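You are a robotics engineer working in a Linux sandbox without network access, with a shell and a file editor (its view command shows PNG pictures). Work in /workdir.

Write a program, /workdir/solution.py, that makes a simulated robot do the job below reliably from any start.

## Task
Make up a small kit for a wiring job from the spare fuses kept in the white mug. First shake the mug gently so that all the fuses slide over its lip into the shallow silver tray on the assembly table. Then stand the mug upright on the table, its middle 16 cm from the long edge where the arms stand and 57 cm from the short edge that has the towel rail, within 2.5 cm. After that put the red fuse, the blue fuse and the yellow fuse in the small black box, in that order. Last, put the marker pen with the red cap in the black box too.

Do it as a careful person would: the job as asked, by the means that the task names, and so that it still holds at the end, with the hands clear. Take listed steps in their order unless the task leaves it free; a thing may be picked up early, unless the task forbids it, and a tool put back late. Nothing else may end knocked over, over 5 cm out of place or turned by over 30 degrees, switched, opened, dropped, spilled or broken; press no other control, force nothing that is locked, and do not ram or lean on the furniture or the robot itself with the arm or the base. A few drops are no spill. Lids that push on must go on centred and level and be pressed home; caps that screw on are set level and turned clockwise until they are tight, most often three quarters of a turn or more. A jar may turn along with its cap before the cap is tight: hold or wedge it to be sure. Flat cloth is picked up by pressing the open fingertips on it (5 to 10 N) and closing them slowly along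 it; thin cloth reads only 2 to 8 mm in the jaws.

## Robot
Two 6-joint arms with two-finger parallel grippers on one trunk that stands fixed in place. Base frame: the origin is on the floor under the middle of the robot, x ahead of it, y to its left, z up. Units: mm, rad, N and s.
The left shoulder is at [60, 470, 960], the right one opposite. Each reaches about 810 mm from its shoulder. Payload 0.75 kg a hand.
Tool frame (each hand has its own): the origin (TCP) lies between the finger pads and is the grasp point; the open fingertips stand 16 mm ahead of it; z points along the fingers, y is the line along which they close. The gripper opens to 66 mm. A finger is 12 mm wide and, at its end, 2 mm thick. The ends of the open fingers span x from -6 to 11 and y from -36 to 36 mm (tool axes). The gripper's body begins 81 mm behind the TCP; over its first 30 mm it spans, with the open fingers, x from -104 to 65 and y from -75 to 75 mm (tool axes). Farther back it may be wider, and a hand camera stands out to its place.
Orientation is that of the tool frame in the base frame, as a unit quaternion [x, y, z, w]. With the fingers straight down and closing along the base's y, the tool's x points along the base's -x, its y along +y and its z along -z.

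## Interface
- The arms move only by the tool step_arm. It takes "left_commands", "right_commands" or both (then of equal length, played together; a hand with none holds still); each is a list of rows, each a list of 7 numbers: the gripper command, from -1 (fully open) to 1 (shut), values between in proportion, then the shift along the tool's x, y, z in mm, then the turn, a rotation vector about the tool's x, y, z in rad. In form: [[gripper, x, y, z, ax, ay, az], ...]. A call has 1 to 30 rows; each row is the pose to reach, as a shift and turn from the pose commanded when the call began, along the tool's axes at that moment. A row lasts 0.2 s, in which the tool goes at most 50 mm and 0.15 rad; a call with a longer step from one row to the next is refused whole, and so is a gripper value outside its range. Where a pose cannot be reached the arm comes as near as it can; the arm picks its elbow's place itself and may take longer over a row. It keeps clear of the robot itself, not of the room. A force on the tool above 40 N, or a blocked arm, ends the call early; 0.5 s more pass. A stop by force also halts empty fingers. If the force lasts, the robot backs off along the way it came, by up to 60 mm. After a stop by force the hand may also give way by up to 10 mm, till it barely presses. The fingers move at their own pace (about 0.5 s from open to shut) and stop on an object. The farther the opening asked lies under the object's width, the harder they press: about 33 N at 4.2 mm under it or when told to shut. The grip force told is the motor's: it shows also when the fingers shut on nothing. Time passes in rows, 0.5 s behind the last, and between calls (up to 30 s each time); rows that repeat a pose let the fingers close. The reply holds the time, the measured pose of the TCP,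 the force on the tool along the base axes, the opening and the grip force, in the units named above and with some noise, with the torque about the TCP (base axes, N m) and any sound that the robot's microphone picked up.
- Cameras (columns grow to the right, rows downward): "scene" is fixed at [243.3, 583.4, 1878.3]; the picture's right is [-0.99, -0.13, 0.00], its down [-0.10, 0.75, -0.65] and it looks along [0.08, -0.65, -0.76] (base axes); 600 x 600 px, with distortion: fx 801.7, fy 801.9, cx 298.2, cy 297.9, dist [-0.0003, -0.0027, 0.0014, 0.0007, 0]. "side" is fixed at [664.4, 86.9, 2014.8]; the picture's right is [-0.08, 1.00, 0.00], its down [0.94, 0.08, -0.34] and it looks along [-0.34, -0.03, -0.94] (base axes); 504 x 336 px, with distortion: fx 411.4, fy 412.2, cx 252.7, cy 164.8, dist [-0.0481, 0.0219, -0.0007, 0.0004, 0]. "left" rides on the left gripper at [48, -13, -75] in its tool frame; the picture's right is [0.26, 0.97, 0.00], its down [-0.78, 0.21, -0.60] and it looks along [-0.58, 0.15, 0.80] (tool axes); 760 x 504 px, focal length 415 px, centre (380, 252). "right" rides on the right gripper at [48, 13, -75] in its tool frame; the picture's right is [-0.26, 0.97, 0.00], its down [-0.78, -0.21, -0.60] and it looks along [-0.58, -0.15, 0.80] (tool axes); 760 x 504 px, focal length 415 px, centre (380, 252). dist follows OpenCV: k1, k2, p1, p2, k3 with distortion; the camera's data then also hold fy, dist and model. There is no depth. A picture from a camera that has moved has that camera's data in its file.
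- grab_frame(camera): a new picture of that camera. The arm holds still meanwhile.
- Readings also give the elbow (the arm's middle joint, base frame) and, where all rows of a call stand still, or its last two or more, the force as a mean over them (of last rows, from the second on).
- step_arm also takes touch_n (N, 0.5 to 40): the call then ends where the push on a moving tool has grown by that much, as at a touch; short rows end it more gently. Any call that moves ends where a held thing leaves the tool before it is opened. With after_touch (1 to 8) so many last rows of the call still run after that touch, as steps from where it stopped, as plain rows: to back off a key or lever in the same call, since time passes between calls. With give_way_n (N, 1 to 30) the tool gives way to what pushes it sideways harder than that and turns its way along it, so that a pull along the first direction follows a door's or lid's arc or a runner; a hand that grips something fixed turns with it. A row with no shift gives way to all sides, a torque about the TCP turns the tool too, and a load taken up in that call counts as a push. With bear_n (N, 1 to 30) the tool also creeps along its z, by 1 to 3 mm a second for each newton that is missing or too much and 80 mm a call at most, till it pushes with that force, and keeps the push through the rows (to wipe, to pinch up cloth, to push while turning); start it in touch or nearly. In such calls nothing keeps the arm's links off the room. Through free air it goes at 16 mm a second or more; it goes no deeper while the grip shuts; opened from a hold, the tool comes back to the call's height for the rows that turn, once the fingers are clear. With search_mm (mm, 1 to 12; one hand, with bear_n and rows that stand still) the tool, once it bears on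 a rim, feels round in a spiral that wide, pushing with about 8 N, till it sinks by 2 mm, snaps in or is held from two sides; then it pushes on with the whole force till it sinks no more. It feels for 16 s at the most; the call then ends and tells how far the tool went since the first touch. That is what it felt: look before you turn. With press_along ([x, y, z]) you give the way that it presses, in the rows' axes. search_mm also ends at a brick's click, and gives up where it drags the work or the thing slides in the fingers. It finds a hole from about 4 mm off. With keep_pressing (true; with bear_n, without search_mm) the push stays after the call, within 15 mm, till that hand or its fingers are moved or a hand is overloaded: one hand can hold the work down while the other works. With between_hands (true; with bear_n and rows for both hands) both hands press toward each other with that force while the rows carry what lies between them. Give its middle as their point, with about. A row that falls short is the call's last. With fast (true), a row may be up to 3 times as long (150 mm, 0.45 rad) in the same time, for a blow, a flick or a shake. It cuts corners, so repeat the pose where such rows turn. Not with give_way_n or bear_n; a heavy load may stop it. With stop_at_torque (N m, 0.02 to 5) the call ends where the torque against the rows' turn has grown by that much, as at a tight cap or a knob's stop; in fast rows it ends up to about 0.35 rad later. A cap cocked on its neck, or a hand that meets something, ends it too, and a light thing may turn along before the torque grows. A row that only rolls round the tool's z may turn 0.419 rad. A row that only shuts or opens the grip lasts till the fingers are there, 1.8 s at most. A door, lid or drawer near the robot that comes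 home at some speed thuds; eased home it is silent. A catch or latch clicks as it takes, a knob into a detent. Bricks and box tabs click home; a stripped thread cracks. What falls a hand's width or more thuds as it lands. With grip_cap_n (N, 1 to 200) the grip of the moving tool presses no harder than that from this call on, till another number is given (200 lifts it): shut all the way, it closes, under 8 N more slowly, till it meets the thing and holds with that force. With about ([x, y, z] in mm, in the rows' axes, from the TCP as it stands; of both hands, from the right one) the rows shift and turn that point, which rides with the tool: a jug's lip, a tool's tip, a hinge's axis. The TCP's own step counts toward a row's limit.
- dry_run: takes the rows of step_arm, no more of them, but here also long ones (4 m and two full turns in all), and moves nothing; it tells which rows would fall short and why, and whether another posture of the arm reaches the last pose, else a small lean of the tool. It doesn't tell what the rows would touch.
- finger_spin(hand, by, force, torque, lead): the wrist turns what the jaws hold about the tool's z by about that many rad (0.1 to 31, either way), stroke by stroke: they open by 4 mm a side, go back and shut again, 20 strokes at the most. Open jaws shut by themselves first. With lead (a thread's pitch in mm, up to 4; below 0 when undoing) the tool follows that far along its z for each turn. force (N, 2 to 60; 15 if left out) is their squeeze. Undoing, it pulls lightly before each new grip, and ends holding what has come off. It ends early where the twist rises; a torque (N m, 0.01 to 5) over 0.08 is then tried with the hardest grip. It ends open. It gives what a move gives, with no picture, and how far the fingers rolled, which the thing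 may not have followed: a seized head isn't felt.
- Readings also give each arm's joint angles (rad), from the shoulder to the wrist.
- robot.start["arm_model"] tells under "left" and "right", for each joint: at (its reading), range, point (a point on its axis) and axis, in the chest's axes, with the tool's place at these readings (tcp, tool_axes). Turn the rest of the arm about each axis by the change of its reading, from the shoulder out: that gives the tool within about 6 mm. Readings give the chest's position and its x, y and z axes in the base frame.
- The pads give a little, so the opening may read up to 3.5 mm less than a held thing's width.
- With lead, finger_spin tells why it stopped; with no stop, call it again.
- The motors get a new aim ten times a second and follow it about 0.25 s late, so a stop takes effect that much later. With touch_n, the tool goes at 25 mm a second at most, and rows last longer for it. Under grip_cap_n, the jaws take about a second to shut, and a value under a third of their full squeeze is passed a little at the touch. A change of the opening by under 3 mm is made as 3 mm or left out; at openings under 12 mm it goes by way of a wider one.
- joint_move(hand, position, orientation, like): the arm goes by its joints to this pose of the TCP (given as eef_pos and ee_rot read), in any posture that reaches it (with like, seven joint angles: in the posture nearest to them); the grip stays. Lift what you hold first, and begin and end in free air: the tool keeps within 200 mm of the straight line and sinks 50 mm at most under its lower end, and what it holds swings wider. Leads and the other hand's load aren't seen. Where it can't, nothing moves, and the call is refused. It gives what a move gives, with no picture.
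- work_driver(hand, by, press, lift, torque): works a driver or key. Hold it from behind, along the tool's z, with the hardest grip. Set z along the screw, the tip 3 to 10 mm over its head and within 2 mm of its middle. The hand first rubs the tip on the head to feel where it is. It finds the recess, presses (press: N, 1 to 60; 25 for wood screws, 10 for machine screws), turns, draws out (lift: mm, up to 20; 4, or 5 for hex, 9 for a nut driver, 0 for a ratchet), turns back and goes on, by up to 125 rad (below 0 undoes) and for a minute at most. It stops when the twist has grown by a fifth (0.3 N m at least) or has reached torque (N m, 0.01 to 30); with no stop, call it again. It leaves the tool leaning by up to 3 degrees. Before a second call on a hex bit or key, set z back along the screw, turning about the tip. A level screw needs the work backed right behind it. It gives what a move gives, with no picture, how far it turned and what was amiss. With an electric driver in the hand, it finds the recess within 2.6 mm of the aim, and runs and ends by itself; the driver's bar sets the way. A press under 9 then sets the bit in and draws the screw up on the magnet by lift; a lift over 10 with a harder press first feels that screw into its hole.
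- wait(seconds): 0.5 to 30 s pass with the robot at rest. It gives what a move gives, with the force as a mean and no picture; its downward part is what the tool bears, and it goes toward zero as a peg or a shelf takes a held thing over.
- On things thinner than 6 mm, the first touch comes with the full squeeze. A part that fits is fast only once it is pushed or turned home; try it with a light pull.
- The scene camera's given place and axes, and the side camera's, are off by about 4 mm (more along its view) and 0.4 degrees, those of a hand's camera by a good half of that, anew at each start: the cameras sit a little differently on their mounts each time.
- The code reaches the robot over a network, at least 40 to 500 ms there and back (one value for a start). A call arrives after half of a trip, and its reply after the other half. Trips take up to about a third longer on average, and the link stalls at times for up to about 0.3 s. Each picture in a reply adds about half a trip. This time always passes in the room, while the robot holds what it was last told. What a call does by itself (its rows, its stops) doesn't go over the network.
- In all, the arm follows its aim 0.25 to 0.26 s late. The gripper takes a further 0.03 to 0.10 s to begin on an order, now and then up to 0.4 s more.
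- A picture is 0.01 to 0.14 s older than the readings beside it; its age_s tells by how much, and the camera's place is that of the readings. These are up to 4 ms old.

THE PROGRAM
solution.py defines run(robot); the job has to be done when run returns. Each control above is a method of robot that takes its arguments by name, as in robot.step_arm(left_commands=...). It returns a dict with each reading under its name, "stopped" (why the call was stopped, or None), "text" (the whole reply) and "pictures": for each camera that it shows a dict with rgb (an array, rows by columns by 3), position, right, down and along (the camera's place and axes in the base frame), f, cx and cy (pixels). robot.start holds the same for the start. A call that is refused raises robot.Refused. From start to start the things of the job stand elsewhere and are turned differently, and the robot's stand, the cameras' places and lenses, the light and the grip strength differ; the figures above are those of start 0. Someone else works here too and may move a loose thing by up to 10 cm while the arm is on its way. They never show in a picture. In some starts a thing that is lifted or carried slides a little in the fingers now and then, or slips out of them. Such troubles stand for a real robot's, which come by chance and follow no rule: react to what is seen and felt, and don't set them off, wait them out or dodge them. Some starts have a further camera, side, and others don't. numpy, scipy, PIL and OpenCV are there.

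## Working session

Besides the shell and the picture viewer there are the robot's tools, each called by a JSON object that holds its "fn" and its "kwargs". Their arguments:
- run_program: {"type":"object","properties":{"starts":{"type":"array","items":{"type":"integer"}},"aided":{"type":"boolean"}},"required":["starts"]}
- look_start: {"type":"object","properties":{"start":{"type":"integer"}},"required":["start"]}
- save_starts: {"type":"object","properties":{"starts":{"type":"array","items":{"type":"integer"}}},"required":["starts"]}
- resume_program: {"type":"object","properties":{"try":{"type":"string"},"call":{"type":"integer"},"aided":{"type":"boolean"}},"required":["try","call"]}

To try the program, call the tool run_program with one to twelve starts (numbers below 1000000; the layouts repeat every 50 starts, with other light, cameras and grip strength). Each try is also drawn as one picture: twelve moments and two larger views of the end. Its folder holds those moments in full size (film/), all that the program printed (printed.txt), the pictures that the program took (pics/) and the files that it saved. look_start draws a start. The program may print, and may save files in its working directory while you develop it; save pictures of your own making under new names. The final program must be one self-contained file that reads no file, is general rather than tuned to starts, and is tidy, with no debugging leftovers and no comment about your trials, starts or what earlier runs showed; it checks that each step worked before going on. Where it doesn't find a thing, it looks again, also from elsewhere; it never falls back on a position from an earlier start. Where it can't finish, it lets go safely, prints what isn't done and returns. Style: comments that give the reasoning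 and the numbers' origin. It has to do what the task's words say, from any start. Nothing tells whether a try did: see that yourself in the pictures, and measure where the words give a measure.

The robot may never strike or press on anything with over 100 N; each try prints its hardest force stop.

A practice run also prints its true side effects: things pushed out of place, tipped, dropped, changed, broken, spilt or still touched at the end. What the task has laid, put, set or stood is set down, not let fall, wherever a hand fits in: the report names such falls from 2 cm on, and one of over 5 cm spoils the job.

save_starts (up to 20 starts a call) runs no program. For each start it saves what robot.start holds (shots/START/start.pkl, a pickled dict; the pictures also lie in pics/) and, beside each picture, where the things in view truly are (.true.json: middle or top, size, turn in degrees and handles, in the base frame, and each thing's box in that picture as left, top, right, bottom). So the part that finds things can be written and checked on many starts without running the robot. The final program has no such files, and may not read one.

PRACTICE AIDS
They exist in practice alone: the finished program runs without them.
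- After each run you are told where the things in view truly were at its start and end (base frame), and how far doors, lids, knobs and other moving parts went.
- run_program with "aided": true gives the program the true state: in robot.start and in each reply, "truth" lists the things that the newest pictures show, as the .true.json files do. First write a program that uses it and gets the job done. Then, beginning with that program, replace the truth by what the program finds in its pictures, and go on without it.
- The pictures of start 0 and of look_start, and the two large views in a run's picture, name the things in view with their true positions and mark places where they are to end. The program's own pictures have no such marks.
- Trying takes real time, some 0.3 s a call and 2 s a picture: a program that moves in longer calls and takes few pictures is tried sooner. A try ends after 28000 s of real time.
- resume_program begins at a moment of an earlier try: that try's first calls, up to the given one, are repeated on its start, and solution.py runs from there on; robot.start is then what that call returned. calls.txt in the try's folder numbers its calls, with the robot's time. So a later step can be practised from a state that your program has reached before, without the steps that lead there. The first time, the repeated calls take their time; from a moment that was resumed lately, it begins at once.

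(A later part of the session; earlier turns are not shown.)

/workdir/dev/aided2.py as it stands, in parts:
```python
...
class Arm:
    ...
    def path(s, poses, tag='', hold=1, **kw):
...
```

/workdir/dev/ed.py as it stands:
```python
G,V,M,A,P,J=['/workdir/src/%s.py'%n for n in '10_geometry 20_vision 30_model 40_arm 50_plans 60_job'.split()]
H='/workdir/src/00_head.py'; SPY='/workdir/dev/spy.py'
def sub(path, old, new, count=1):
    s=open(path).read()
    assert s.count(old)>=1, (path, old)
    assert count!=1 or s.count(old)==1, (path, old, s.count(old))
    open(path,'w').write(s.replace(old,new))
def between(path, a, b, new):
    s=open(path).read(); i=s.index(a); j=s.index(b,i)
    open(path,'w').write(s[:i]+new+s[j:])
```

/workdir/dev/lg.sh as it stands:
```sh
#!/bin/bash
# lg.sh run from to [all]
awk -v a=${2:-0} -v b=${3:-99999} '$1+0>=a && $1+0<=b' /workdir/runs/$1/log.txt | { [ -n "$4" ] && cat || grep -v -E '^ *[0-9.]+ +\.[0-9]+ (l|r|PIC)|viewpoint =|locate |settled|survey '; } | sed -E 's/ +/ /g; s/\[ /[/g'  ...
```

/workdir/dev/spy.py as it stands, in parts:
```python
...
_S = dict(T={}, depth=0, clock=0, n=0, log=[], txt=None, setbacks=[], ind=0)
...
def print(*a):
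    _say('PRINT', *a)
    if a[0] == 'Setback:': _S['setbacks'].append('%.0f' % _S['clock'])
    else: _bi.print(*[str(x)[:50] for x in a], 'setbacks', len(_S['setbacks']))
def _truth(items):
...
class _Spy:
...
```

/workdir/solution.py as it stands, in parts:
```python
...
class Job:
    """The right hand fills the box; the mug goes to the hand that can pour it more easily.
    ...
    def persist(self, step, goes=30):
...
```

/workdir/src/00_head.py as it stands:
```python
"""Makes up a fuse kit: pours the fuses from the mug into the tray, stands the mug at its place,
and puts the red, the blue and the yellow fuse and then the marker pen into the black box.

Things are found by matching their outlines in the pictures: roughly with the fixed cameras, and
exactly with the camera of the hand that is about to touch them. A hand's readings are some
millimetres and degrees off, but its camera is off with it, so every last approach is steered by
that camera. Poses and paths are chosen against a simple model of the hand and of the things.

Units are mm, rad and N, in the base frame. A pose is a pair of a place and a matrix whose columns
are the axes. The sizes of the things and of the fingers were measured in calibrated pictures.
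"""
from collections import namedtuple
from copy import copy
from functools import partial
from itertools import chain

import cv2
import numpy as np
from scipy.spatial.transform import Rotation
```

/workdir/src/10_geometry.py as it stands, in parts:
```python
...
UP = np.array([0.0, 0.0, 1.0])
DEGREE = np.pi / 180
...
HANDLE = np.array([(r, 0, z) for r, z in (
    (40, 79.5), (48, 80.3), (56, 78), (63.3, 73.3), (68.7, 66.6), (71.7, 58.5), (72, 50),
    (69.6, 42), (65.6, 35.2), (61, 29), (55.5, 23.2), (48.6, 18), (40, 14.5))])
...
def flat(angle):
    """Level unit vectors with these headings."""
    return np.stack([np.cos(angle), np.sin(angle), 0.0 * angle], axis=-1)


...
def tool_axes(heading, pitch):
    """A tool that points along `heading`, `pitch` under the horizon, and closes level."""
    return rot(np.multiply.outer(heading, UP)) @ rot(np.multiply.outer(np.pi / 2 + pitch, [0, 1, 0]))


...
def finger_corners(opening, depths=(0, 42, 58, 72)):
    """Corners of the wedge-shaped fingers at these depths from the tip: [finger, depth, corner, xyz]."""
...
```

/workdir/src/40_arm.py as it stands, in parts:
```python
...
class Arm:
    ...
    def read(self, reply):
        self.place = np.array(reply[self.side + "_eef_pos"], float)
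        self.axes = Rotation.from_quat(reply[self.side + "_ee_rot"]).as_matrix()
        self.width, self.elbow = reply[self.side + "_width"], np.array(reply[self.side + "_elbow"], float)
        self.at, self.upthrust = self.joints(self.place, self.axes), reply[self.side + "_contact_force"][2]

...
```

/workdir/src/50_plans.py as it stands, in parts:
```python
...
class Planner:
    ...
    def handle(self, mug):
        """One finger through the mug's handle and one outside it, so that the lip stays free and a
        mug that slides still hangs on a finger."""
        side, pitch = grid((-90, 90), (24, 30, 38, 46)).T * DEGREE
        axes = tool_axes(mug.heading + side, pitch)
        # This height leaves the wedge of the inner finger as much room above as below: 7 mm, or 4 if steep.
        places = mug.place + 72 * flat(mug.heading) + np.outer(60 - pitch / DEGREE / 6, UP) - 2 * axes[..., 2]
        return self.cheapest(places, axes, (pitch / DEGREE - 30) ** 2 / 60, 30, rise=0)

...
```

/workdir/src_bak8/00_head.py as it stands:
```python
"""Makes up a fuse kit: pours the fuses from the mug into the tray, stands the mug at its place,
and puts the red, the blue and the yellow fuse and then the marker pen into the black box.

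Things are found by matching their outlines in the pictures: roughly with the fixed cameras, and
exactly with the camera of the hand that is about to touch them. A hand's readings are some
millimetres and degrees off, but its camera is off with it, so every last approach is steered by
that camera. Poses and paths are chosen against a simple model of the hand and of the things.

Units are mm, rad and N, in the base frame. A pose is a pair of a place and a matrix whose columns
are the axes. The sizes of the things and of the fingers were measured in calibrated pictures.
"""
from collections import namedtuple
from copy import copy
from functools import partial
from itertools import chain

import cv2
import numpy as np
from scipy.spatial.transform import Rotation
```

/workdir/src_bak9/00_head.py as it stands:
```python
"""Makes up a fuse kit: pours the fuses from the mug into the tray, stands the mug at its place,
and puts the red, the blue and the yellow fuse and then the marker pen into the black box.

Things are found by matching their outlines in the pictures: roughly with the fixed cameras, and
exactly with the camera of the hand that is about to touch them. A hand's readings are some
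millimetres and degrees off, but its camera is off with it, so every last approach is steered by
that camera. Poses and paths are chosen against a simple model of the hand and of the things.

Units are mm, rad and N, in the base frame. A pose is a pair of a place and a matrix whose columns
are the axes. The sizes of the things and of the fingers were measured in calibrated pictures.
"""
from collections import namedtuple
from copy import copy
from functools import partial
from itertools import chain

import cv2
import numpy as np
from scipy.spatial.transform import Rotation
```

```bash
cd /workdir && cat src/10_geometry.py; sed -n 85,100p src/20_vision.py; cat dev/fm.py; ls runs/044_start1009/pics | sed -n 20,50p | tr '\n' ' '
```

```text
# ---------------------------------------------------------------------------------- geometry

UP = np.array([0.0, 0.0, 1.0])
DEGREE = np.pi / 180
RANDOM = np.random.default_rng(0)

TABLE = 920.0                                 # height of the table's top
TRAY_SIZE = np.array([160.0, 110.0, 30.0])
BOX_SIZE = np.array([130.0, 120.0, 55.0])
WALL, FLOOR = 3.5, 4.0                        # thickness, in both the tray and the box
MUG_RADIUS, MUG_HEIGHT = 39.0, 95.0
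PEN_SIZE = np.array([135.0, 18.0, 18.0])
FUSE_BODY = np.array([29.0, 20.0, 8.0])       # the two blades stand out along its +y
BLADE = 12.0
# Centre line of the mug's handle, which defines the mug's +x.
HANDLE = np.array([(r, 0, z) for r, z in (
    (40, 79.5), (48, 80.3), (56, 78), (63.3, 73.3), (68.7, 66.6), (71.7, 58.5), (72, 50),
    (69.6, 42), (65.6, 35.2), (61, 29), (55.5, 23.2), (48.6, 18), (40, 14.5))])

# A box with its upright edges rounded by `radius`. Coming nearer than `margin` costs, and a touch
# costs `weight`. Throughout the planning, a cost of 1 is a blemish and one of 10 is a real risk.
Solid = namedtuple("Solid", "middle half margin weight radius axes", defaults=(0, 0, 0, np.eye(3)))


def rot(vector):
    """Rotation matrices of rotation vectors."""
    return Rotation.from_rotvec(vector).as_matrix()


def rotvec(matrix):
    return Rotation.from_matrix(matrix).as_rotvec()


def flat(angle):
    """Level unit vectors with these headings."""
    return np.stack([np.cos(angle), np.sin(angle), 0.0 * angle], axis=-1)


def heading_of(vector):
    return np.arctan2(vector[..., 1], vector[..., 0])


def length(vector):
    return np.linalg.norm(vector, axis=-1)


def ramp(value, low, high):
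    """0 at `low`, 1 at `high`, and constant beyond."""
    return np.clip((value - low) / (high - low), 0, 1)


def wrap(angle, period=2 * np.pi):
    return (angle + period / 2) % period - period / 2


def grid(*axes):
    """All combinations of the values, one to a row."""
    return np.stack(np.meshgrid(*axes, indexing="ij"), -1).reshape(-1, len(axes)).astype(float)


def turned(axes, vectors):
    """Each vector turned by its own matrix."""
    return (axes @ np.asarray(vectors, float)[..., None])[..., 0]


def tool_axes(heading, pitch):
    """A tool that points along `heading`, `pitch` under the horizon, and closes level."""
    return rot(np.multiply.outer(heading, UP)) @ rot(np.multiply.outer(np.pi / 2 + pitch, [0, 1, 0]))


def gap(solid, points):
    """Distance of points from a solid, negative inside."""
    local = (points - np.float32(solid.middle)) @ np.float32(solid.axes)
    x, y, z = np.moveaxis(abs(local) - np.float32(solid.half), -1, 0)
    across = np.hypot(np.maximum(x, 0), np.maximum(y, 0)) + np.minimum(np.maximum(x, y), 0) - solid.radius
    return np.hypot(np.maximum(across, 0), np.maximum(z, 0)) + np.minimum(np.maximum(across, z), 0)


def outline(name):
    """Points on the surface of a thing, in its own frame."""
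    if name == "mug":
        return np.array([MUG_RADIUS * flat(a) + z * UP for a in np.arange(12) * np.pi / 6 for z in (0, 48, 95)])
    if name == "pen":
        x, angle = grid(np.linspace(-67, 67, 12), np.arange(6) * np.pi / 3).T
        return np.c_[x, 8.5 * np.sin(angle), 8.5 * np.cos(angle)]
    if name == "box":
        return grid((-0.5, 0.5), (-0.5, 0.5), (0, 1)) * BOX_SIZE
    if name == "tray":    # a level cut through it
        return grid(np.linspace(-0.5, 0.5, 11), np.linspace(-0.5, 0.5, 8), [0.4]) * TRAY_SIZE
    return np.vstack([grid((-1, 0, 1), (-1, 0, 1), (-1, 1)) * FUSE_BODY / 2,
                      grid((-11.5, 0, 11.5), [10 + BLADE], (-4, 4))])


def finger_corners(opening, depths=(0, 42, 58, 72)):
    """Corners of the wedge-shaped fingers at these depths from the tip: [finger, depth, corner, xyz]."""
    sections = []
    for depth in depths:
        back, front = -2.5 - 0.19 * depth, np.interp(depth, (0, 42, 58, 72), (8.9, 17.7, 31, 33))
        inner, outer = 0.04 * depth, 1.2 + 0.37 * min(depth, 64)
        sections.append([[x, opening / 2 + y, 16 - depth]
                         for x, y in ((back, inner), (front, inner), (front, outer), (back, outer))])
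    return np.array([sections, sections]) * [[[[1, -1, 1]]], [[[1, 1, 1]]]]
                      line([(-64, 0, 7), (-63, 0, 7)], kind=RED, weight=2),
                      line([(-54, 0, 8), (14, 0, 8)], 12, kind=WHITE, weight=1.5)])


SHAPES = {
    **{name: fuse_shape(colour) for name, colour in FUSES.items()},
    "tray": open_box(TRAY_SIZE),
    "box": np.vstack([open_box(BOX_SIZE), ring(45, 50, 12, kind=DARK, weight=2)]),
    "mug": np.vstack([ring(39.5, 95), ring(35.3, 94.5, weight=0.5), ring(38, 2, outward=True),
                      tube([(0, 0, 5), (0, 0, 85)], MUG_RADIUS, 7), tube(HANDLE, 4.5, 6),
                      line(HANDLE, kind=WHITE), ring(37, 94, 12, kind=WHITE, weight=2)]),
    "pen": pen_shape(),
    # The table lies toward +x of its long edge and toward -y of the short edge with the towel rail.
    # Its top is warmer in colour than the floor.
    "edge": line([(0, -500, 0), (0, 500, 0)]),
    "corner": np.vstack([line([(0, -200, 0), (0, 0, 0), (200, 0, 0)], 5),
import sys,cv2,numpy as np
# fm.py cols scale run n n n ... [run n ...]   (n:z = zoom x2 round the fit)
cols,sc=int(sys.argv[1]),float(sys.argv[2]); ims=[]
for a in sys.argv[3:]:
    if 'start' in a: run=a; continue
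    im=cv2.imread(f'/workdir/runs/{run}/f{int(a.split(":")[0]):03d}.jpg')
    if ':' in a:
        g=(im[...,1]>200)&(im[...,0]<90)&(im[...,2]<90); g[:30]=0; ys,xs=np.nonzero(g); c=np.clip([int(np.median(xs)),int(np.median(ys))],[190,126],[im.shape[1]-190,im.shape[0]-126]) if len(xs) else (380,252)
        top=im[:28,:400].copy(); im=cv2.resize(im[c[1]-126:c[1]+126,c[0]-190:c[0]+190],None,fx=2,fy=2,interpolation=cv2.INTER_CUBIC); im[:28,:400]=top
    ims.append(cv2.resize(im,None,fx=sc*min(1,504/im.shape[0]),fy=sc*min(1,504/im.shape[0]),interpolation=cv2.INTER_AREA))
H=max(i.shape[0] for i in ims);W=max(i.shape[1] for i in ims)
M=np.zeros((H*((len(ims)+cols-1)//cols),W*cols,3),np.uint8)
for k,i in enumerate(ims): M[k//cols*H:k//cols*H+i.shape[0],k%cols*W:k%cols*W+i.shape[1]]=i
cv2.imwrite('/workdir/v/a.png',M)
011_scene.png 012_scene.json 012_scene.png 014_left.json 014_left.png 019_left.json 019_left.png 022_left.json 022_left.png 033_left.json 033_left.png 038_scene.json 038_scene.png 040_scene.json 040_scene.png 042_scene.json 042_scene.png 044_scene.json 044_scene.png 046_scene.json 046_scene.png 057_right.json 057_right.png 060_scene.json 060_scene.png 061_side.json 061_side.png 063_right.json 063_right.png 066_right.json 066_right.png 
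```

```bash
cd /workdir && W=200 dev/lg.sh 033_start143 35 75 all; echo; W=200 dev/lg.sh 034_start209 44 90 all | grep -E "swing_mug|tray_stays| w "
```

```text
 37.1 .20 l 4 [413.4 166.2 1001. ] F [5. 1. 7.] w 29.9 0.1 J [16 191 100] 
 38.5 .21 l 4 [412.8 160.4 997.7] F [-13. 8. 0.] w 29.9 0.1 J [18 191 99] 
 39.8 .22 l 3 [413.8 153.8 994.5] F [-12. 6. 0.] w 29.9 0.1 J [19 190 97] 
 41.0 .23 l 3 [413.6 148.5 990.9] F [-12. 6. -1.] w 29.9 0.0 J [20 190 96] 
 42.2 .24 l 3 [413.2 142.9 986.3] F [-12. 7. 0.] w 29.9 0.0 J [22 189 95] 
 43.5 .25 l 3 [414.5 136.2 984.8] F [-13. 8. 1.] w 29.9 0.0 J [23 188 93] 
 43.5 press = -0.1 | off [0.1 -0.5 0.7]
 45.1 .26 l 4 [415.6 134.6 987.3] F [-12. 6. 1.] w 11.4 27.4 J [23 187 93] 
 48.5 .27 l 14 [415.3 136.1 1037.2] F [-1. 0. -14.] w 10.3 26.7 J [16 177 100] 
 48.5 .28 PIC left
 48.5 check_grip left _
 48.5 #12 refine mug [484. 142.5 979.5] h -175 tilt [-3.9 7.2] q 0.78 seen 0.22 ERR [4. 10.8 16. ] yaw -0.5 ttilt 9 0.7s
 48.5 LOAD mug [463.3 140.1 1020.6] tilt 8.1 true(last pic) {'centre': [461.0, 130.0, 1011.0], 'tilt': 9, 'yaw': -175.0}
 48.5 swing_mug left [521.3 137.2 0. 0. 0. ] 12
 50.9 .29 l 3 [418.1 134. 1043.8] F [0. 1. -12.] w 10.3 27.0 J [14 174 96] 
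 50.9 LOAD mug [468. 136.9 1033.4] tilt 0.3 true(last pic) {'centre': [461.0, 130.0, 1011.0], 'tilt': 9, 'yaw': -175.0}
 50.9 take_mug = left 
 50.9 LOAD mug [468. 136.9 1033.4] tilt 0.3 true(last pic) {'centre': [461.0, 130.0, 1011.0], 'tilt': 9, 'yaw': -175.0}
 50.9 pour = [] 8.6 
 50.9 swing_mug left [487.4 -64.5 0.7 0. 1.5] 12
 55.7 .30 l 23 [427. -47.5 1118.8] F [-1. 0. -0.] w 0.0 21.3 J [47 117 84] stopped in row 18 (left hand): the held thing left the tool; ['heard: thud, thud, thud, thud']
 55.7 PRINT Setback: the left arm was stopped: stopped in row 18 (left hand): the held thing left the tool; the commanded pose is now the measured one
 55.7 recover 
 57.1 .31 l 4 [427. -47.4 1118.8] F [-1. 1. -1.] w 0.0 21.3 J [47 117 84] ['heard: thud']
 58.6 .32 r 4 [300. -470.5 1158.3] F [0. 1. 0.] w 66.0 0.1 J [-34 158 190] 
 58.6 pour 
 58.6 mug_shift 
 58.6 survey mug tray
 62.6 .33 l 17 [301.4 471.4 1153.2] F [13. -0. 10.] w 0.0 21.6 J [-33 160 189] 
 62.6 MOVED tray [512.0, -64.0, 935.0] 90.0 -> [516.0, -64.0, 935.0] 90.0 0
 62.6 MOVED pen [362.0, -55.0, 929.0] -75.0 -> [265.0, -96.0, 8.0] -12.0 54
 62.6 .34 PIC scene
 62.6 #13 search mug [711.1 -272.8 920. ] h 257 tilt [0. 0.] q 0.52 seen 0.91 ERR [365.4 -45.6 936.5] yaw 56.2 ttilt 89 1.2s
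 62.6 #14 search tray [517.3 -54.3 920. ] h 91 tilt [0. 0.] q 0.85 seen 0.73 ERR [1.3 9.7 0. ] yaw 0.6 ttilt 0 0.5s
 62.6 .35 PIC side
 62.6 #15 search mug [716.5 -301.5 920. ] h 118 tilt [0. 0.] q 0.47 seen 0.88 ERR [370.7 -74.3 936.5] yaw -82.8 ttilt 89 1.3s
 62.6 viewpoint = Plan(0.2 at [342.3 -354.6 1188.8] h 17 p 90 open 66) 
 68.2 .36 r 5 [343.7 -354. 1189.8] F [-11. -6. -13.] w 66.0 0.1 J [-8 122 200] 
 68.2 .37 PIC right
 68.2 #16 search mug [680.9 -91.9 925.7] h 317 tilt [0. -1.3] q 0.54 seen 0.70 ERR [335.2 135.3 942.2] yaw 116.2 ttilt 89 1.6s
 68.2 viewpoint = Plan(0.5 at [379.3 -266.7 1176. ] h 69 p 84 open 66) 
 73.0 .38 r 9 [377.3 -268.8 1176.2] F [-13. -8. -12.] w 66.0 0.1 J [9 107 190] 
 73.0 .39 PIC right
 73.0 #17 search mug [720.8 -59.2 923.1] h 73 tilt [-0.6 1. ] q 0.56 seen 0.67 ERR [375.1 167.9 939.6] yaw -127.5 ttilt 89 1.6s
 73.0 viewpoint = Plan(2.1 at [321.4 -67.5 1151. ] h 39 p 72 open 66) 

 44.2 .24 l 3 [303.5 180. 977.7] F [-10. 8. 2.] w 29.9 0.2 J [-12 237 83] 
 45.5 .25 l 3 [305. 173.2 975.7] F [-10. 8. 1.] w 29.9 0.0 J [-10 235 81] 
 47.2 .26 l 4 [306.5 172.5 977.2] F [-10. 6. 2.] w 11.2 24.1 J [-10 235 81] 
 50.5 .27 l 13 [303.7 174.5 1027. ] F [1. -3. -13.] w 10.8 24.4 J [-21 225 87] 
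 50.5 swing_mug left [420.1 189.8 0.1 0. 0. ] 12
 53.1 .29 l 3 [308.9 172.7 1036.7] F [3. -0. -11.] w 10.1 24.5 J [-25 221 78] 
 53.1 swing_mug left [376.4 -42.4 0.8 0.2 1.5] 12
 59.5 .30 l 26 [345.4 -93.7 1088.2] F [-7. 13. -2.] w 9.7 23.6 J [36 149 40] 
 59.5 #13 tray_stays True seen 0.51 drop -0.02 true mug [338.0, -103.0, 1038.0] 100 read [336.1 -90.4 1037.4] fuses [[303.0, -124.0, 1013.0], [306.0, -112.0, 1011.0], [359.0, -91.0, 987.0]]
 59.5 swing_mug left [381.2 -70. 0.8 0.2 1.7] 4
 63.7 .32 l 15 [369.7 -103.5 1075.4] F [-8. 10. -1.] w 9.7 24.2 J [47 145 54] 
 63.7 #14 tray_stays True seen 0.37 drop 0.00 true mug [354.0, -120.0, 1030.0] 114 read [350.9 -108.4 1027.4] fuses [[410.0, -80.0, 928.0], [438.0, -88.0, 932.0], [381.0, -86.0, 938.0]]
 63.7 swing_mug left [376.4 -42.4 0.8 0.2 1.9] 4
 68.7 .34 l 19 [377.9 -64.3 1068.1] F [13. -17. -8.] w 9.7 24.0 J [42 161 71] 
 68.7 #15 tray_stays True seen 0.09 drop -0.01 true mug [359.0, -84.0, 1027.0] 121 read [353.8 -73.4 1023.2] fuses [[410.0, -80.0, 928.0], [438.0, -88.0, 932.0], [381.0, -86.0, 938.0]]
 68.7 swing_mug left [381.2 -70. 0.8 0.2 2. ] 4
 72.9 .36 l 15 [392.2 -79.6 1083.7] F [-12. 14. -1.] w 9.7 23.9 J [49 151 75] 
 72.9 #16 tray_stays True seen 0.05 drop -0.02 true mug [369.0, -104.0, 1048.0] 128 read [364.6 -93.7 1042.2] fuses [[410.0, -80.0, 928.0], [438.0, -88.0, 932.0], [381.0, -86.0, 938.0]]
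 72.9 swing_mug left [376.4 -42.4 0.8 0.2 2.1] 4
 78.2 .38 l 21 [400.8 -43. 1065.1] F [14. -16. -9.] w 9.7 23.8 J [48 165 91] 
 78.2 #17 tray_stays True seen 0.12 drop -0.00 true mug [375.0, -69.0, 1034.0] 134 read [369.1 -60.3 1028.1] fuses [[410.0, -80.0, 928.0], [438.0, -88.0, 932.0], [381.0, -86.0, 938.0]]
 78.2 swing_mug left [381.2 -70. 0.8 0.2 2.3] 4
 82.8 .40 l 17 [413.6 -57.6 1077.4] F [-13. 12. 0.] w 9.7 23.9 J [55 156 96] 
 82.8 swing_mug left [376.4 -42.4 0.8 0.2 1.5] 12
 85.7 .41 l 11 [348.8 -92.5 1072.8] F [2. -1. -11.] w 9.7 23.5 J [38 149 42] 
 85.7 swing_mug left [420.1 189.8 0.1 0. 0. ] 12
```

```bash
cd /workdir && python - <<'EOF'
import cv2,numpy as np
d='runs/044_start1009/pics/'
ims=[cv2.imread(d+n+'_scene.png') for n in ('038','040','044','046')]
a=[cv2.resize(i[130:430,60:360],None,fx=1.5,fy=1.5,interpolation=cv2.INTER_CUBIC) for i in ims]
h=cv2.imread(d+'033_left.png'); h=cv2.resize(h,(679,450)); h2=cv2.resize(cv2.imread(d+'022_left.png'),(679,450))
cv2.imwrite('v/a.png',np.vstack([np.hstack([h2,a[0],a[1]]),np.hstack([h,a[2],a[3]])]))
EOF
for r in 030_start61 031_start36 035_start223 028_start48; do echo $r; W=170 dev/lg.sh $r 40 66 all | grep -E "swing_mug|tray_stays|refine mug| w (9|1[0-3])" | head -9; done
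```

```text
030_start61
 46.5 .26 l 4 [359.6 220.1 979.9] F [-9. 2. 0.] w 12.5 21.9 J [-2 224 99] 
 49.7 .27 l 13 [359.3 221. 1032.4] F [0. -3. -12.] w 10.1 22.0 J [-11 213 106] 
 49.7 #12 refine mug [430.8 229.2 973.8] h -174 tilt [0.9 6.2] q 0.74 seen 0.19 ERR [2.3 -7.1 7.3] yaw -6.9 ttilt 14 0.8s
 49.7 swing_mug left [466.7 231.1 0.1 0. 0. ] 12
 51.9 .29 l 2 [358.2 219.5 1040.9] F [14. -3. -3.] w 10.1 22.4 J [-15 216 103] 
 51.9 swing_mug left [406.7 58.3 0.6 0.3 1.5] 12
 57.2 .30 l 22 [383. 10.3 1089.6] F [-12. 11. -5.] w 9.9 22.0 J [21 163 70] 
 57.2 #13 tray_stays True seen 0.43 drop -0.02 true mug [368.0, 9.0, 1038.0] 104 read [369.4 22.2 1038.6] fuses [[349.0, 0.0, 1004.0], [393.0, 17.0, 990.0], [366.0, 17.0,
 57.2 swing_mug left [402.3 30.6 0.6 0.3 1.7] 4
031_start36
 47.6 .26 l 4 [307.8 183. 974.1] F [-7. 5. 1.] w 13.0 32.3 J [-9 234 88] 
 50.8 .27 l 13 [305.9 184.4 1025. ] F [1. -2. -13.] w 10.1 33.0 J [-20 224 95] 
 50.8 #12 refine mug [372.6 189.3 964. ] h -177 tilt [6. 0.4] q 0.72 seen 0.26 ERR [-3.4 8.7 7.5] yaw 0.7 ttilt 14 0.7s
 50.8 swing_mug left [408.9 180.3 0. 0. 0. ] 12
 53.4 .29 l 3 [309.7 179.3 1037.7] F [-0. -1. 2.] w 10.1 32.8 J [-18 225 100] 
 53.4 swing_mug left [348.3 5.6 0.4 0.2 1.5] 12
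 58.6 .30 l 21 [321.9 -16.8 1074.8] F [-10. 11. -4.] w 9.9 33.2 J [22 179 78] 
 58.6 #13 tray_stays True seen 0.19 drop 0.00 true mug [310.0, -18.0, 1026.0] 96 read [311.2 -10.7 1026.6] fuses [[273.0, -33.0, 998.0], [287.0, -14.0, 999.0]]
 58.6 swing_mug left [354.1 -21.8 0.4 0.2 1.7] 4
035_start223
 48.1 .26 l 4 [390.7 114.8 967.7] F [-3. 4. 4.] w 10.8 29.9 J [25 192 91] 
 51.5 .27 l 14 [389.4 115.3 1018.5] F [1. -2. -13.] w 10.5 30.1 J [17 183 96] 
 51.5 #12 refine mug [456.8 117.1 962.9] h 179 tilt [1.8 -2.2] q 0.68 seen 0.27 ERR [-16.1 -8.2 -4.6] yaw -5.1 ttilt 5 0.7s
 51.5 swing_mug left [522.1 133.2 -0. 0. 0. ] 12
 54.3 .29 l 5 [393.9 114.4 1027.5] F [0. -2. -9.] w 10.1 30.0 J [18 180 101] 
 54.3 swing_mug left [472.6 -25.9 0.7 0.2 1.5] 12
 59.9 .30 l 23 [425.8 -87.3 1073. ] F [-11. 14. -2.] w 10.1 29.7 J [53 132 55] 
 59.9 #13 tray_stays True seen 0.47 drop -0.11 true mug [430.0, -78.0, 1032.0] 94 read [417.1 -80.5 1025.1] fuses [[401.0, -102.0, 1003.0], [408.0, -81.0, 1003.0]]
 59.9 swing_mug left [454.5 -47.3 0.7 0.2 1.7] 4
028_start48
 46.6 .26 l 4 [359. 136.3 978.5] F [-8. 4. 4.] w 12.1 29.0 J [15 203 97] 
 49.8 .27 l 13 [358.3 137.8 1025.9] F [1. -2. -13.] w 10.1 29.1 J [7 194 103] 
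 49.8 #12 refine mug [426. 137.4 967.8] h 178 tilt [-1.4 6.2] q 0.74 seen 0.24 ERR [-2. 6. 9.3] yaw -3.0 ttilt 12 0.9s
 49.8 swing_mug left [468.6 128.3 -0.1 0. 0. ] 12
 52.3 .29 l 3 [363.6 135.9 1039.9] F [2. -0. -12.] w 10.1 28.9 J [5 189 101] 
 52.3 swing_mug left [382.3 -20.9 0.5 0. 1.5] 12
 57.3 .30 l 20 [337.5 -42.9 1084.8] F [-1. 2. 2.] w 10.1 28.6 J [36 163 91] 
 57.3 #13 tray_stays True seen 0.46 drop 0.01 true mug [333.0, -51.0, 1034.0] 88 read [333.1 -43.3 1035.1] fuses [[315.0, -51.0, 1002.0]]
 57.3 swing_mug left [407.1 -33.7 0.5 0. 1.7] 4
```

View /workdir/v/a.png

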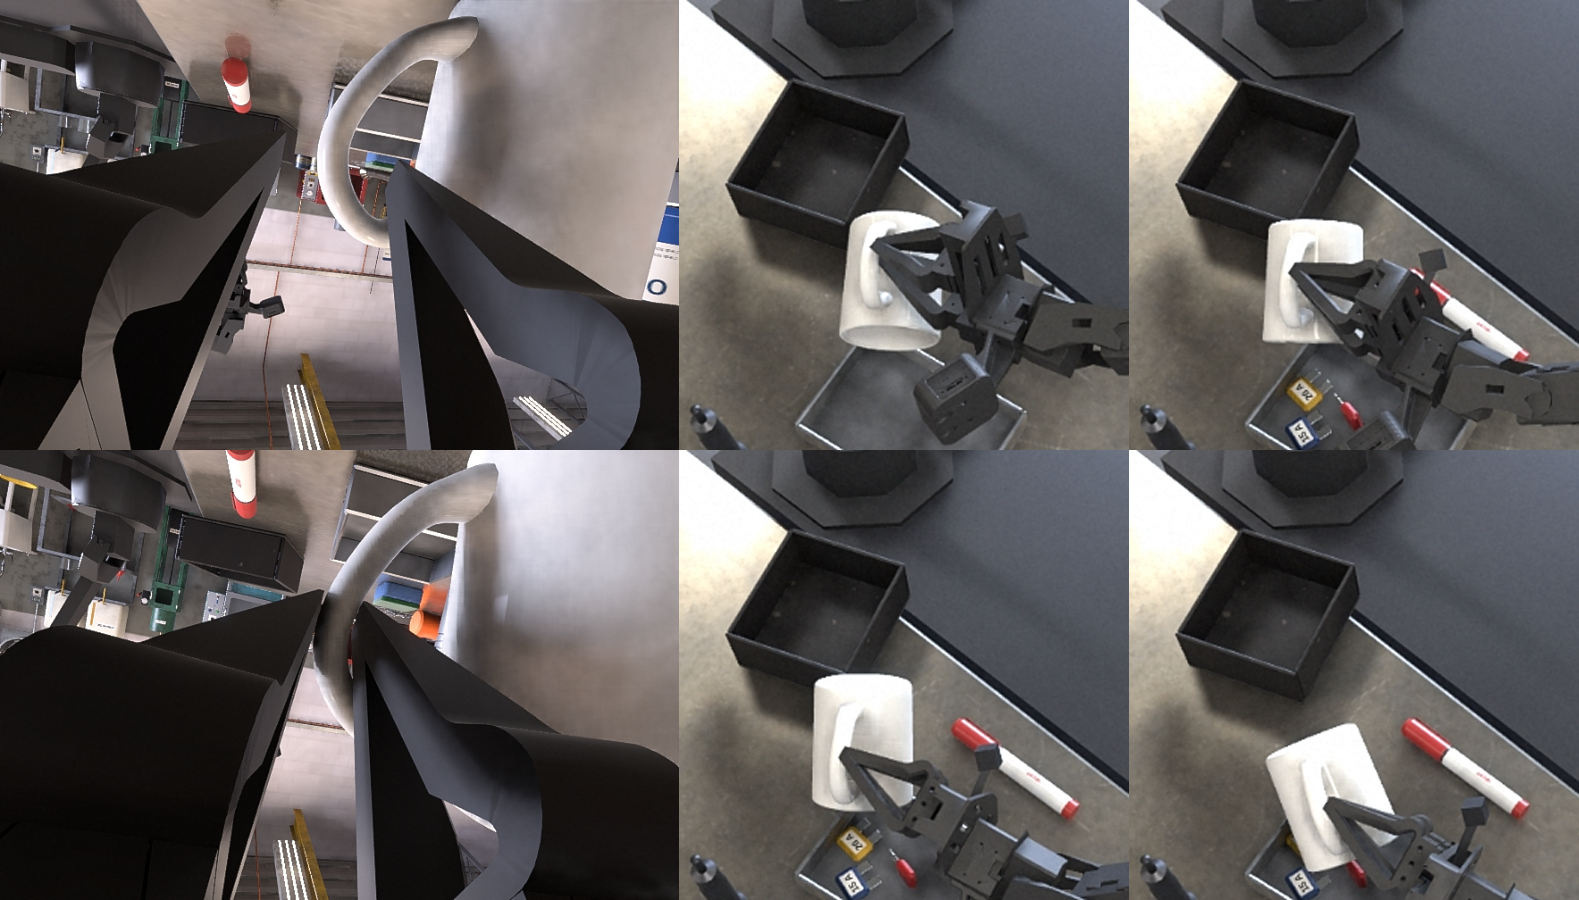

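```bash
cd /workdir && cat dev/x5.py dev/build.sh; cp -r src src_bak10; python - <<'EOF'
import sys; sys.path.insert(0,'/workdir/dev')
from ed import *
sub(P,'''        # This height leaves the wedge of the inner finger as much room above as below: 7 mm, or 4 if steep.
        places = mug.place + 72 * flat(mug.heading) + np.outer(60 - pitch / DEGREE / 6, UP) - 2 * axes[..., 2]
''','''        # This height leaves the wedge of the inner finger as much room above as below: 6 mm, or 3 if steep.
        # The tips then stand 21 mm past the handle's middle, which is as far as it can slide.
        places = mug.place + 72 * flat(mug.heading) + np.outer(60 - pitch / DEGREE / 6, UP) + 5 * axes[..., 2]
''')
EOF
cat > dev/t_room.py <<'EOF'
import sys; sys.path.insert(0,'/workdir/dev')
exec(''.join(open(f'/workdir/src/{n}').read() for n in ('00_head.py','10_geometry.py')))
H=np.vstack([np.linspace(a,b,8) for a,b in zip(HANDLE[:-1],HANDLE[1:])])
def room(pitch,deep,dz,opening=30,hw=7):
    axes=tool_axes(np.pi/2,pitch*DEGREE); place=np.array([72,0,60-pitch/6+dz])+deep*axes[:,2]
    c=finger_corners(opening,np.arange(0,60,1.))
    pts=np.vstack([c[:,:,i]*(1-t)+c[:,:,(i+1)%4]*t for i in range(4) for t in np.linspace(0,1,8)]).reshape(-1,3)
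    P=place+pts@axes.T
    d=P[:,None]-H[None]; d[...,1]=np.maximum(abs(d[...,1])-(hw-4.5),0)
    dh=np.linalg.norm(d,axis=-1).min(axis=1)-4.5
    up=dh[P[:,2]>place[2]-deep*axes[2,2]].min(); dn=dh[P[:,2]<=place[2]-deep*axes[2,2]].min()
    return '%.1f/%.1f w%.1f'%(up,dn,(np.hypot(P[:,0],P[:,1])-39.5).min())
for pitch in (24,30,38,46):
    for deep in (-2,2,5,8):
        print(pitch,deep,[room(pitch,deep,dz) for dz in (-4,-2,0,2)])
EOF
python dev/t_room.py
```

```text
_mc = Job.mug_cost
Job.mug_cost = lambda s, arm, *a: _mc(s, arm, *a) - (1000 if arm is s.left and not s.setbacks and not s.tried else 0)
_ramp = ramp
def ramp(v, lo, hi):
    r = _ramp(v, lo, hi)
    return np.sqrt(r) * 0.669 if (lo, hi) == (1.2, 0.6) and not _S['job'].setbacks else r    # the old price, on the first go
def run(robot):
    _truth(robot.start['truth']); job = Job(_Spy(robot))
    try:
        job.persist(job.get_bearings); _bi.print(job.persist(job.pour, 8))
    finally: _pk.dump(_S['log'], open('fits.pkl', 'wb'))
#!/bin/bash
# build.sh [dev]
cd /workdir; cat src/*.py > solution.py; [ "$1" = dev ] && cat dev/spy.py >> solution.py; python -c "import ast;ast.parse(open('/workdir/solution.py').read())" && wc -l solution.py
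24 -2 ['8.4/5.1 w5.9', '7.2/6.3 w5.9', '5.8/7.3 w5.9', '4.3/8.3 w5.9']
24 2 ['8.0/4.8 w4.5', '6.6/5.9 w4.5', '5.2/7.0 w4.5', '3.7/8.0 w4.5']
24 5 ['7.7/4.5 w3.4', '6.2/5.7 w3.4', '4.7/6.8 w3.4', '3.3/7.8 w3.4']
24 8 ['7.2/4.2 w2.2', '5.8/5.4 w2.2', '4.3/6.5 w2.2', '2.8/7.6 w2.2']
30 -2 ['7.9/4.0 w5.0', '6.6/5.2 w5.0', '5.2/6.3 w5.0', '3.8/7.3 w5.0']
30 2 ['7.4/3.6 w3.5', '6.0/4.8 w3.5', '4.6/6.0 w3.5', '3.2/7.0 w3.5']
30 5 ['6.9/3.3 w2.4', '5.5/4.5 w2.4', '4.1/5.7 w2.4', '2.8/6.8 w2.4']
30 8 ['6.4/3.1 w1.3', '5.1/4.2 w1.3', '3.7/5.4 w1.3', '2.3/6.5 w1.3']
38 -2 ['6.4/2.4 w3.3', '5.2/3.5 w3.3', '4.0/4.6 w3.3', '2.8/5.8 w3.3']
38 2 ['5.8/2.0 w1.8', '4.6/3.1 w1.8', '3.4/4.2 w1.8', '2.1/5.3 w1.8']
38 5 ['5.3/1.7 w0.6', '4.1/2.8 w0.6', '2.9/3.9 w0.6', '1.6/5.0 w0.6']
38 8 ['4.9/1.3 w-0.5', '3.7/2.5 w-0.5', '2.4/3.6 w-0.5', '1.2/4.7 w-0.5']
46 -2 ['4.3/0.6 w0.6', '3.2/1.8 w0.6', '2.2/3.0 w0.6', '1.1/4.2 w0.6']
46 2 ['3.6/-0.1 w-0.8', '2.6/1.1 w-0.8', '1.5/2.2 w-0.8', '0.4/3.3 w-0.8']
46 5 ['3.1/-0.5 w-1.7', '2.1/0.7 w-1.7', '1.0/1.9 w-1.7', '-0.0/2.9 w-1.7']
46 8 ['2.6/-0.9 w-2.6', '1.6/0.3 w-2.6', '0.5/1.5 w-2.6', '-0.5/2.6 w-2.6']
```

```bash
cd /workdir && cat >> dev/t_room.py <<'EOF'
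print('----')
def clear(pitch,deep,r,z,opening,hw=7):
    axes=tool_axes(np.pi/2,pitch*DEGREE); place=np.array([r,0,z])+deep*axes[:,2]
    c=finger_corners(opening,np.arange(0,50,1.5))
    pts=np.vstack([c[:,:,i]*(1-t)+c[:,:,(i+1)%4]*t for i in range(4) for t in np.linspace(0,1,5)]).reshape(-1,3)
    P=place+pts@axes.T
    d=P[:,None]-H[None]; d[...,1]=np.maximum(abs(d[...,1])-(hw-4.5),0)
    return (np.linalg.norm(d,axis=-1).min()-4.5),(np.hypot(P[:,0],P[:,1])-39.5).min()
for pitch in (24,30,38):
  for deep in (-2,4,7):
    res=[(min(clear(pitch,deep,r,z,30)),r,z) for r in (71,72,73,74,75) for z in (52,53,54,55,56)]
    b=max(res); print(pitch,deep,np.round(b,1),np.round(clear(pitch,deep,b[1],b[2],30),1), 'now',np.round(clear(pitch,deep,72,60-pitch/6,30),1))
EOF
python dev/t_room.py | sed -n '/----/,$p'
```

```text
----
24 -2 [ 6. 73. 55.] [6.  6.9] now [5.8 5.9]
24 4 [ 4.6 74.  55. ] [4.6 5.6] now [4.9 3.7]
24 7 [ 4.2 74.  55. ] [4.2 4.4] now [4.4 2.6]
30 -2 [ 5. 72. 55.] [5.2 5. ] now [5.2 5. ]
30 4 [ 3.7 73.  55. ] [3.9 3.7] now [4.3 2.8]
30 7 [ 3.3 74.  54. ] [3.3 3.5] now [3.9 1.7]
38 -2 [ 3.5 73.  53. ] [3.5 4.2] now [4.  3.3]
38 4 [ 2.1 73.  54. ] [2.5 2.1] now [3.  1.2]
38 7 [ 1.8 74.  53. ] [1.8 2.2] now [2.6 0.4]
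```

```bash
cd /workdir && python - <<'EOF'
import sys; sys.path.insert(0,'/workdir/dev')
from ed import *
sub(P,'''        # This height leaves the wedge of the inner finger as much room above as below: 6 mm, or 3 if steep.
        # The tips then stand 21 mm past the handle's middle, which is as far as it can slide.
        places = mug.place + 72 * flat(mug.heading) + np.outer(60 - pitch / DEGREE / 6, UP) + 5 * axes[..., 2]
''','''        # The wedge of the inner finger has 4 mm of room all round here, or 2 if steep, and the tips
        # stand 20 mm past the handle's middle: so far it can slide before it is lost.
        places = mug.place + 73 * flat(mug.heading) + np.outer(60 - pitch / DEGREE / 6, UP) + 4 * axes[..., 2]
''')
EOF
cat > dev/x6.py <<'EOF'
def run(robot):
    _truth(robot.start['truth']); job = Job(_Spy(robot))
    try:
        job.persist(job.get_bearings); _bi.print(job.persist(job.pour, 6), job.persist(partial(job.stand_mug, 14), 4), len(_S['setbacks']))
    finally: _pk.dump(_S['log'], open('fits.pkl', 'wb'))
EOF
cat src/*.py dev/spy.py dev/x6.py > solution.py
```

```text
(no output)
```

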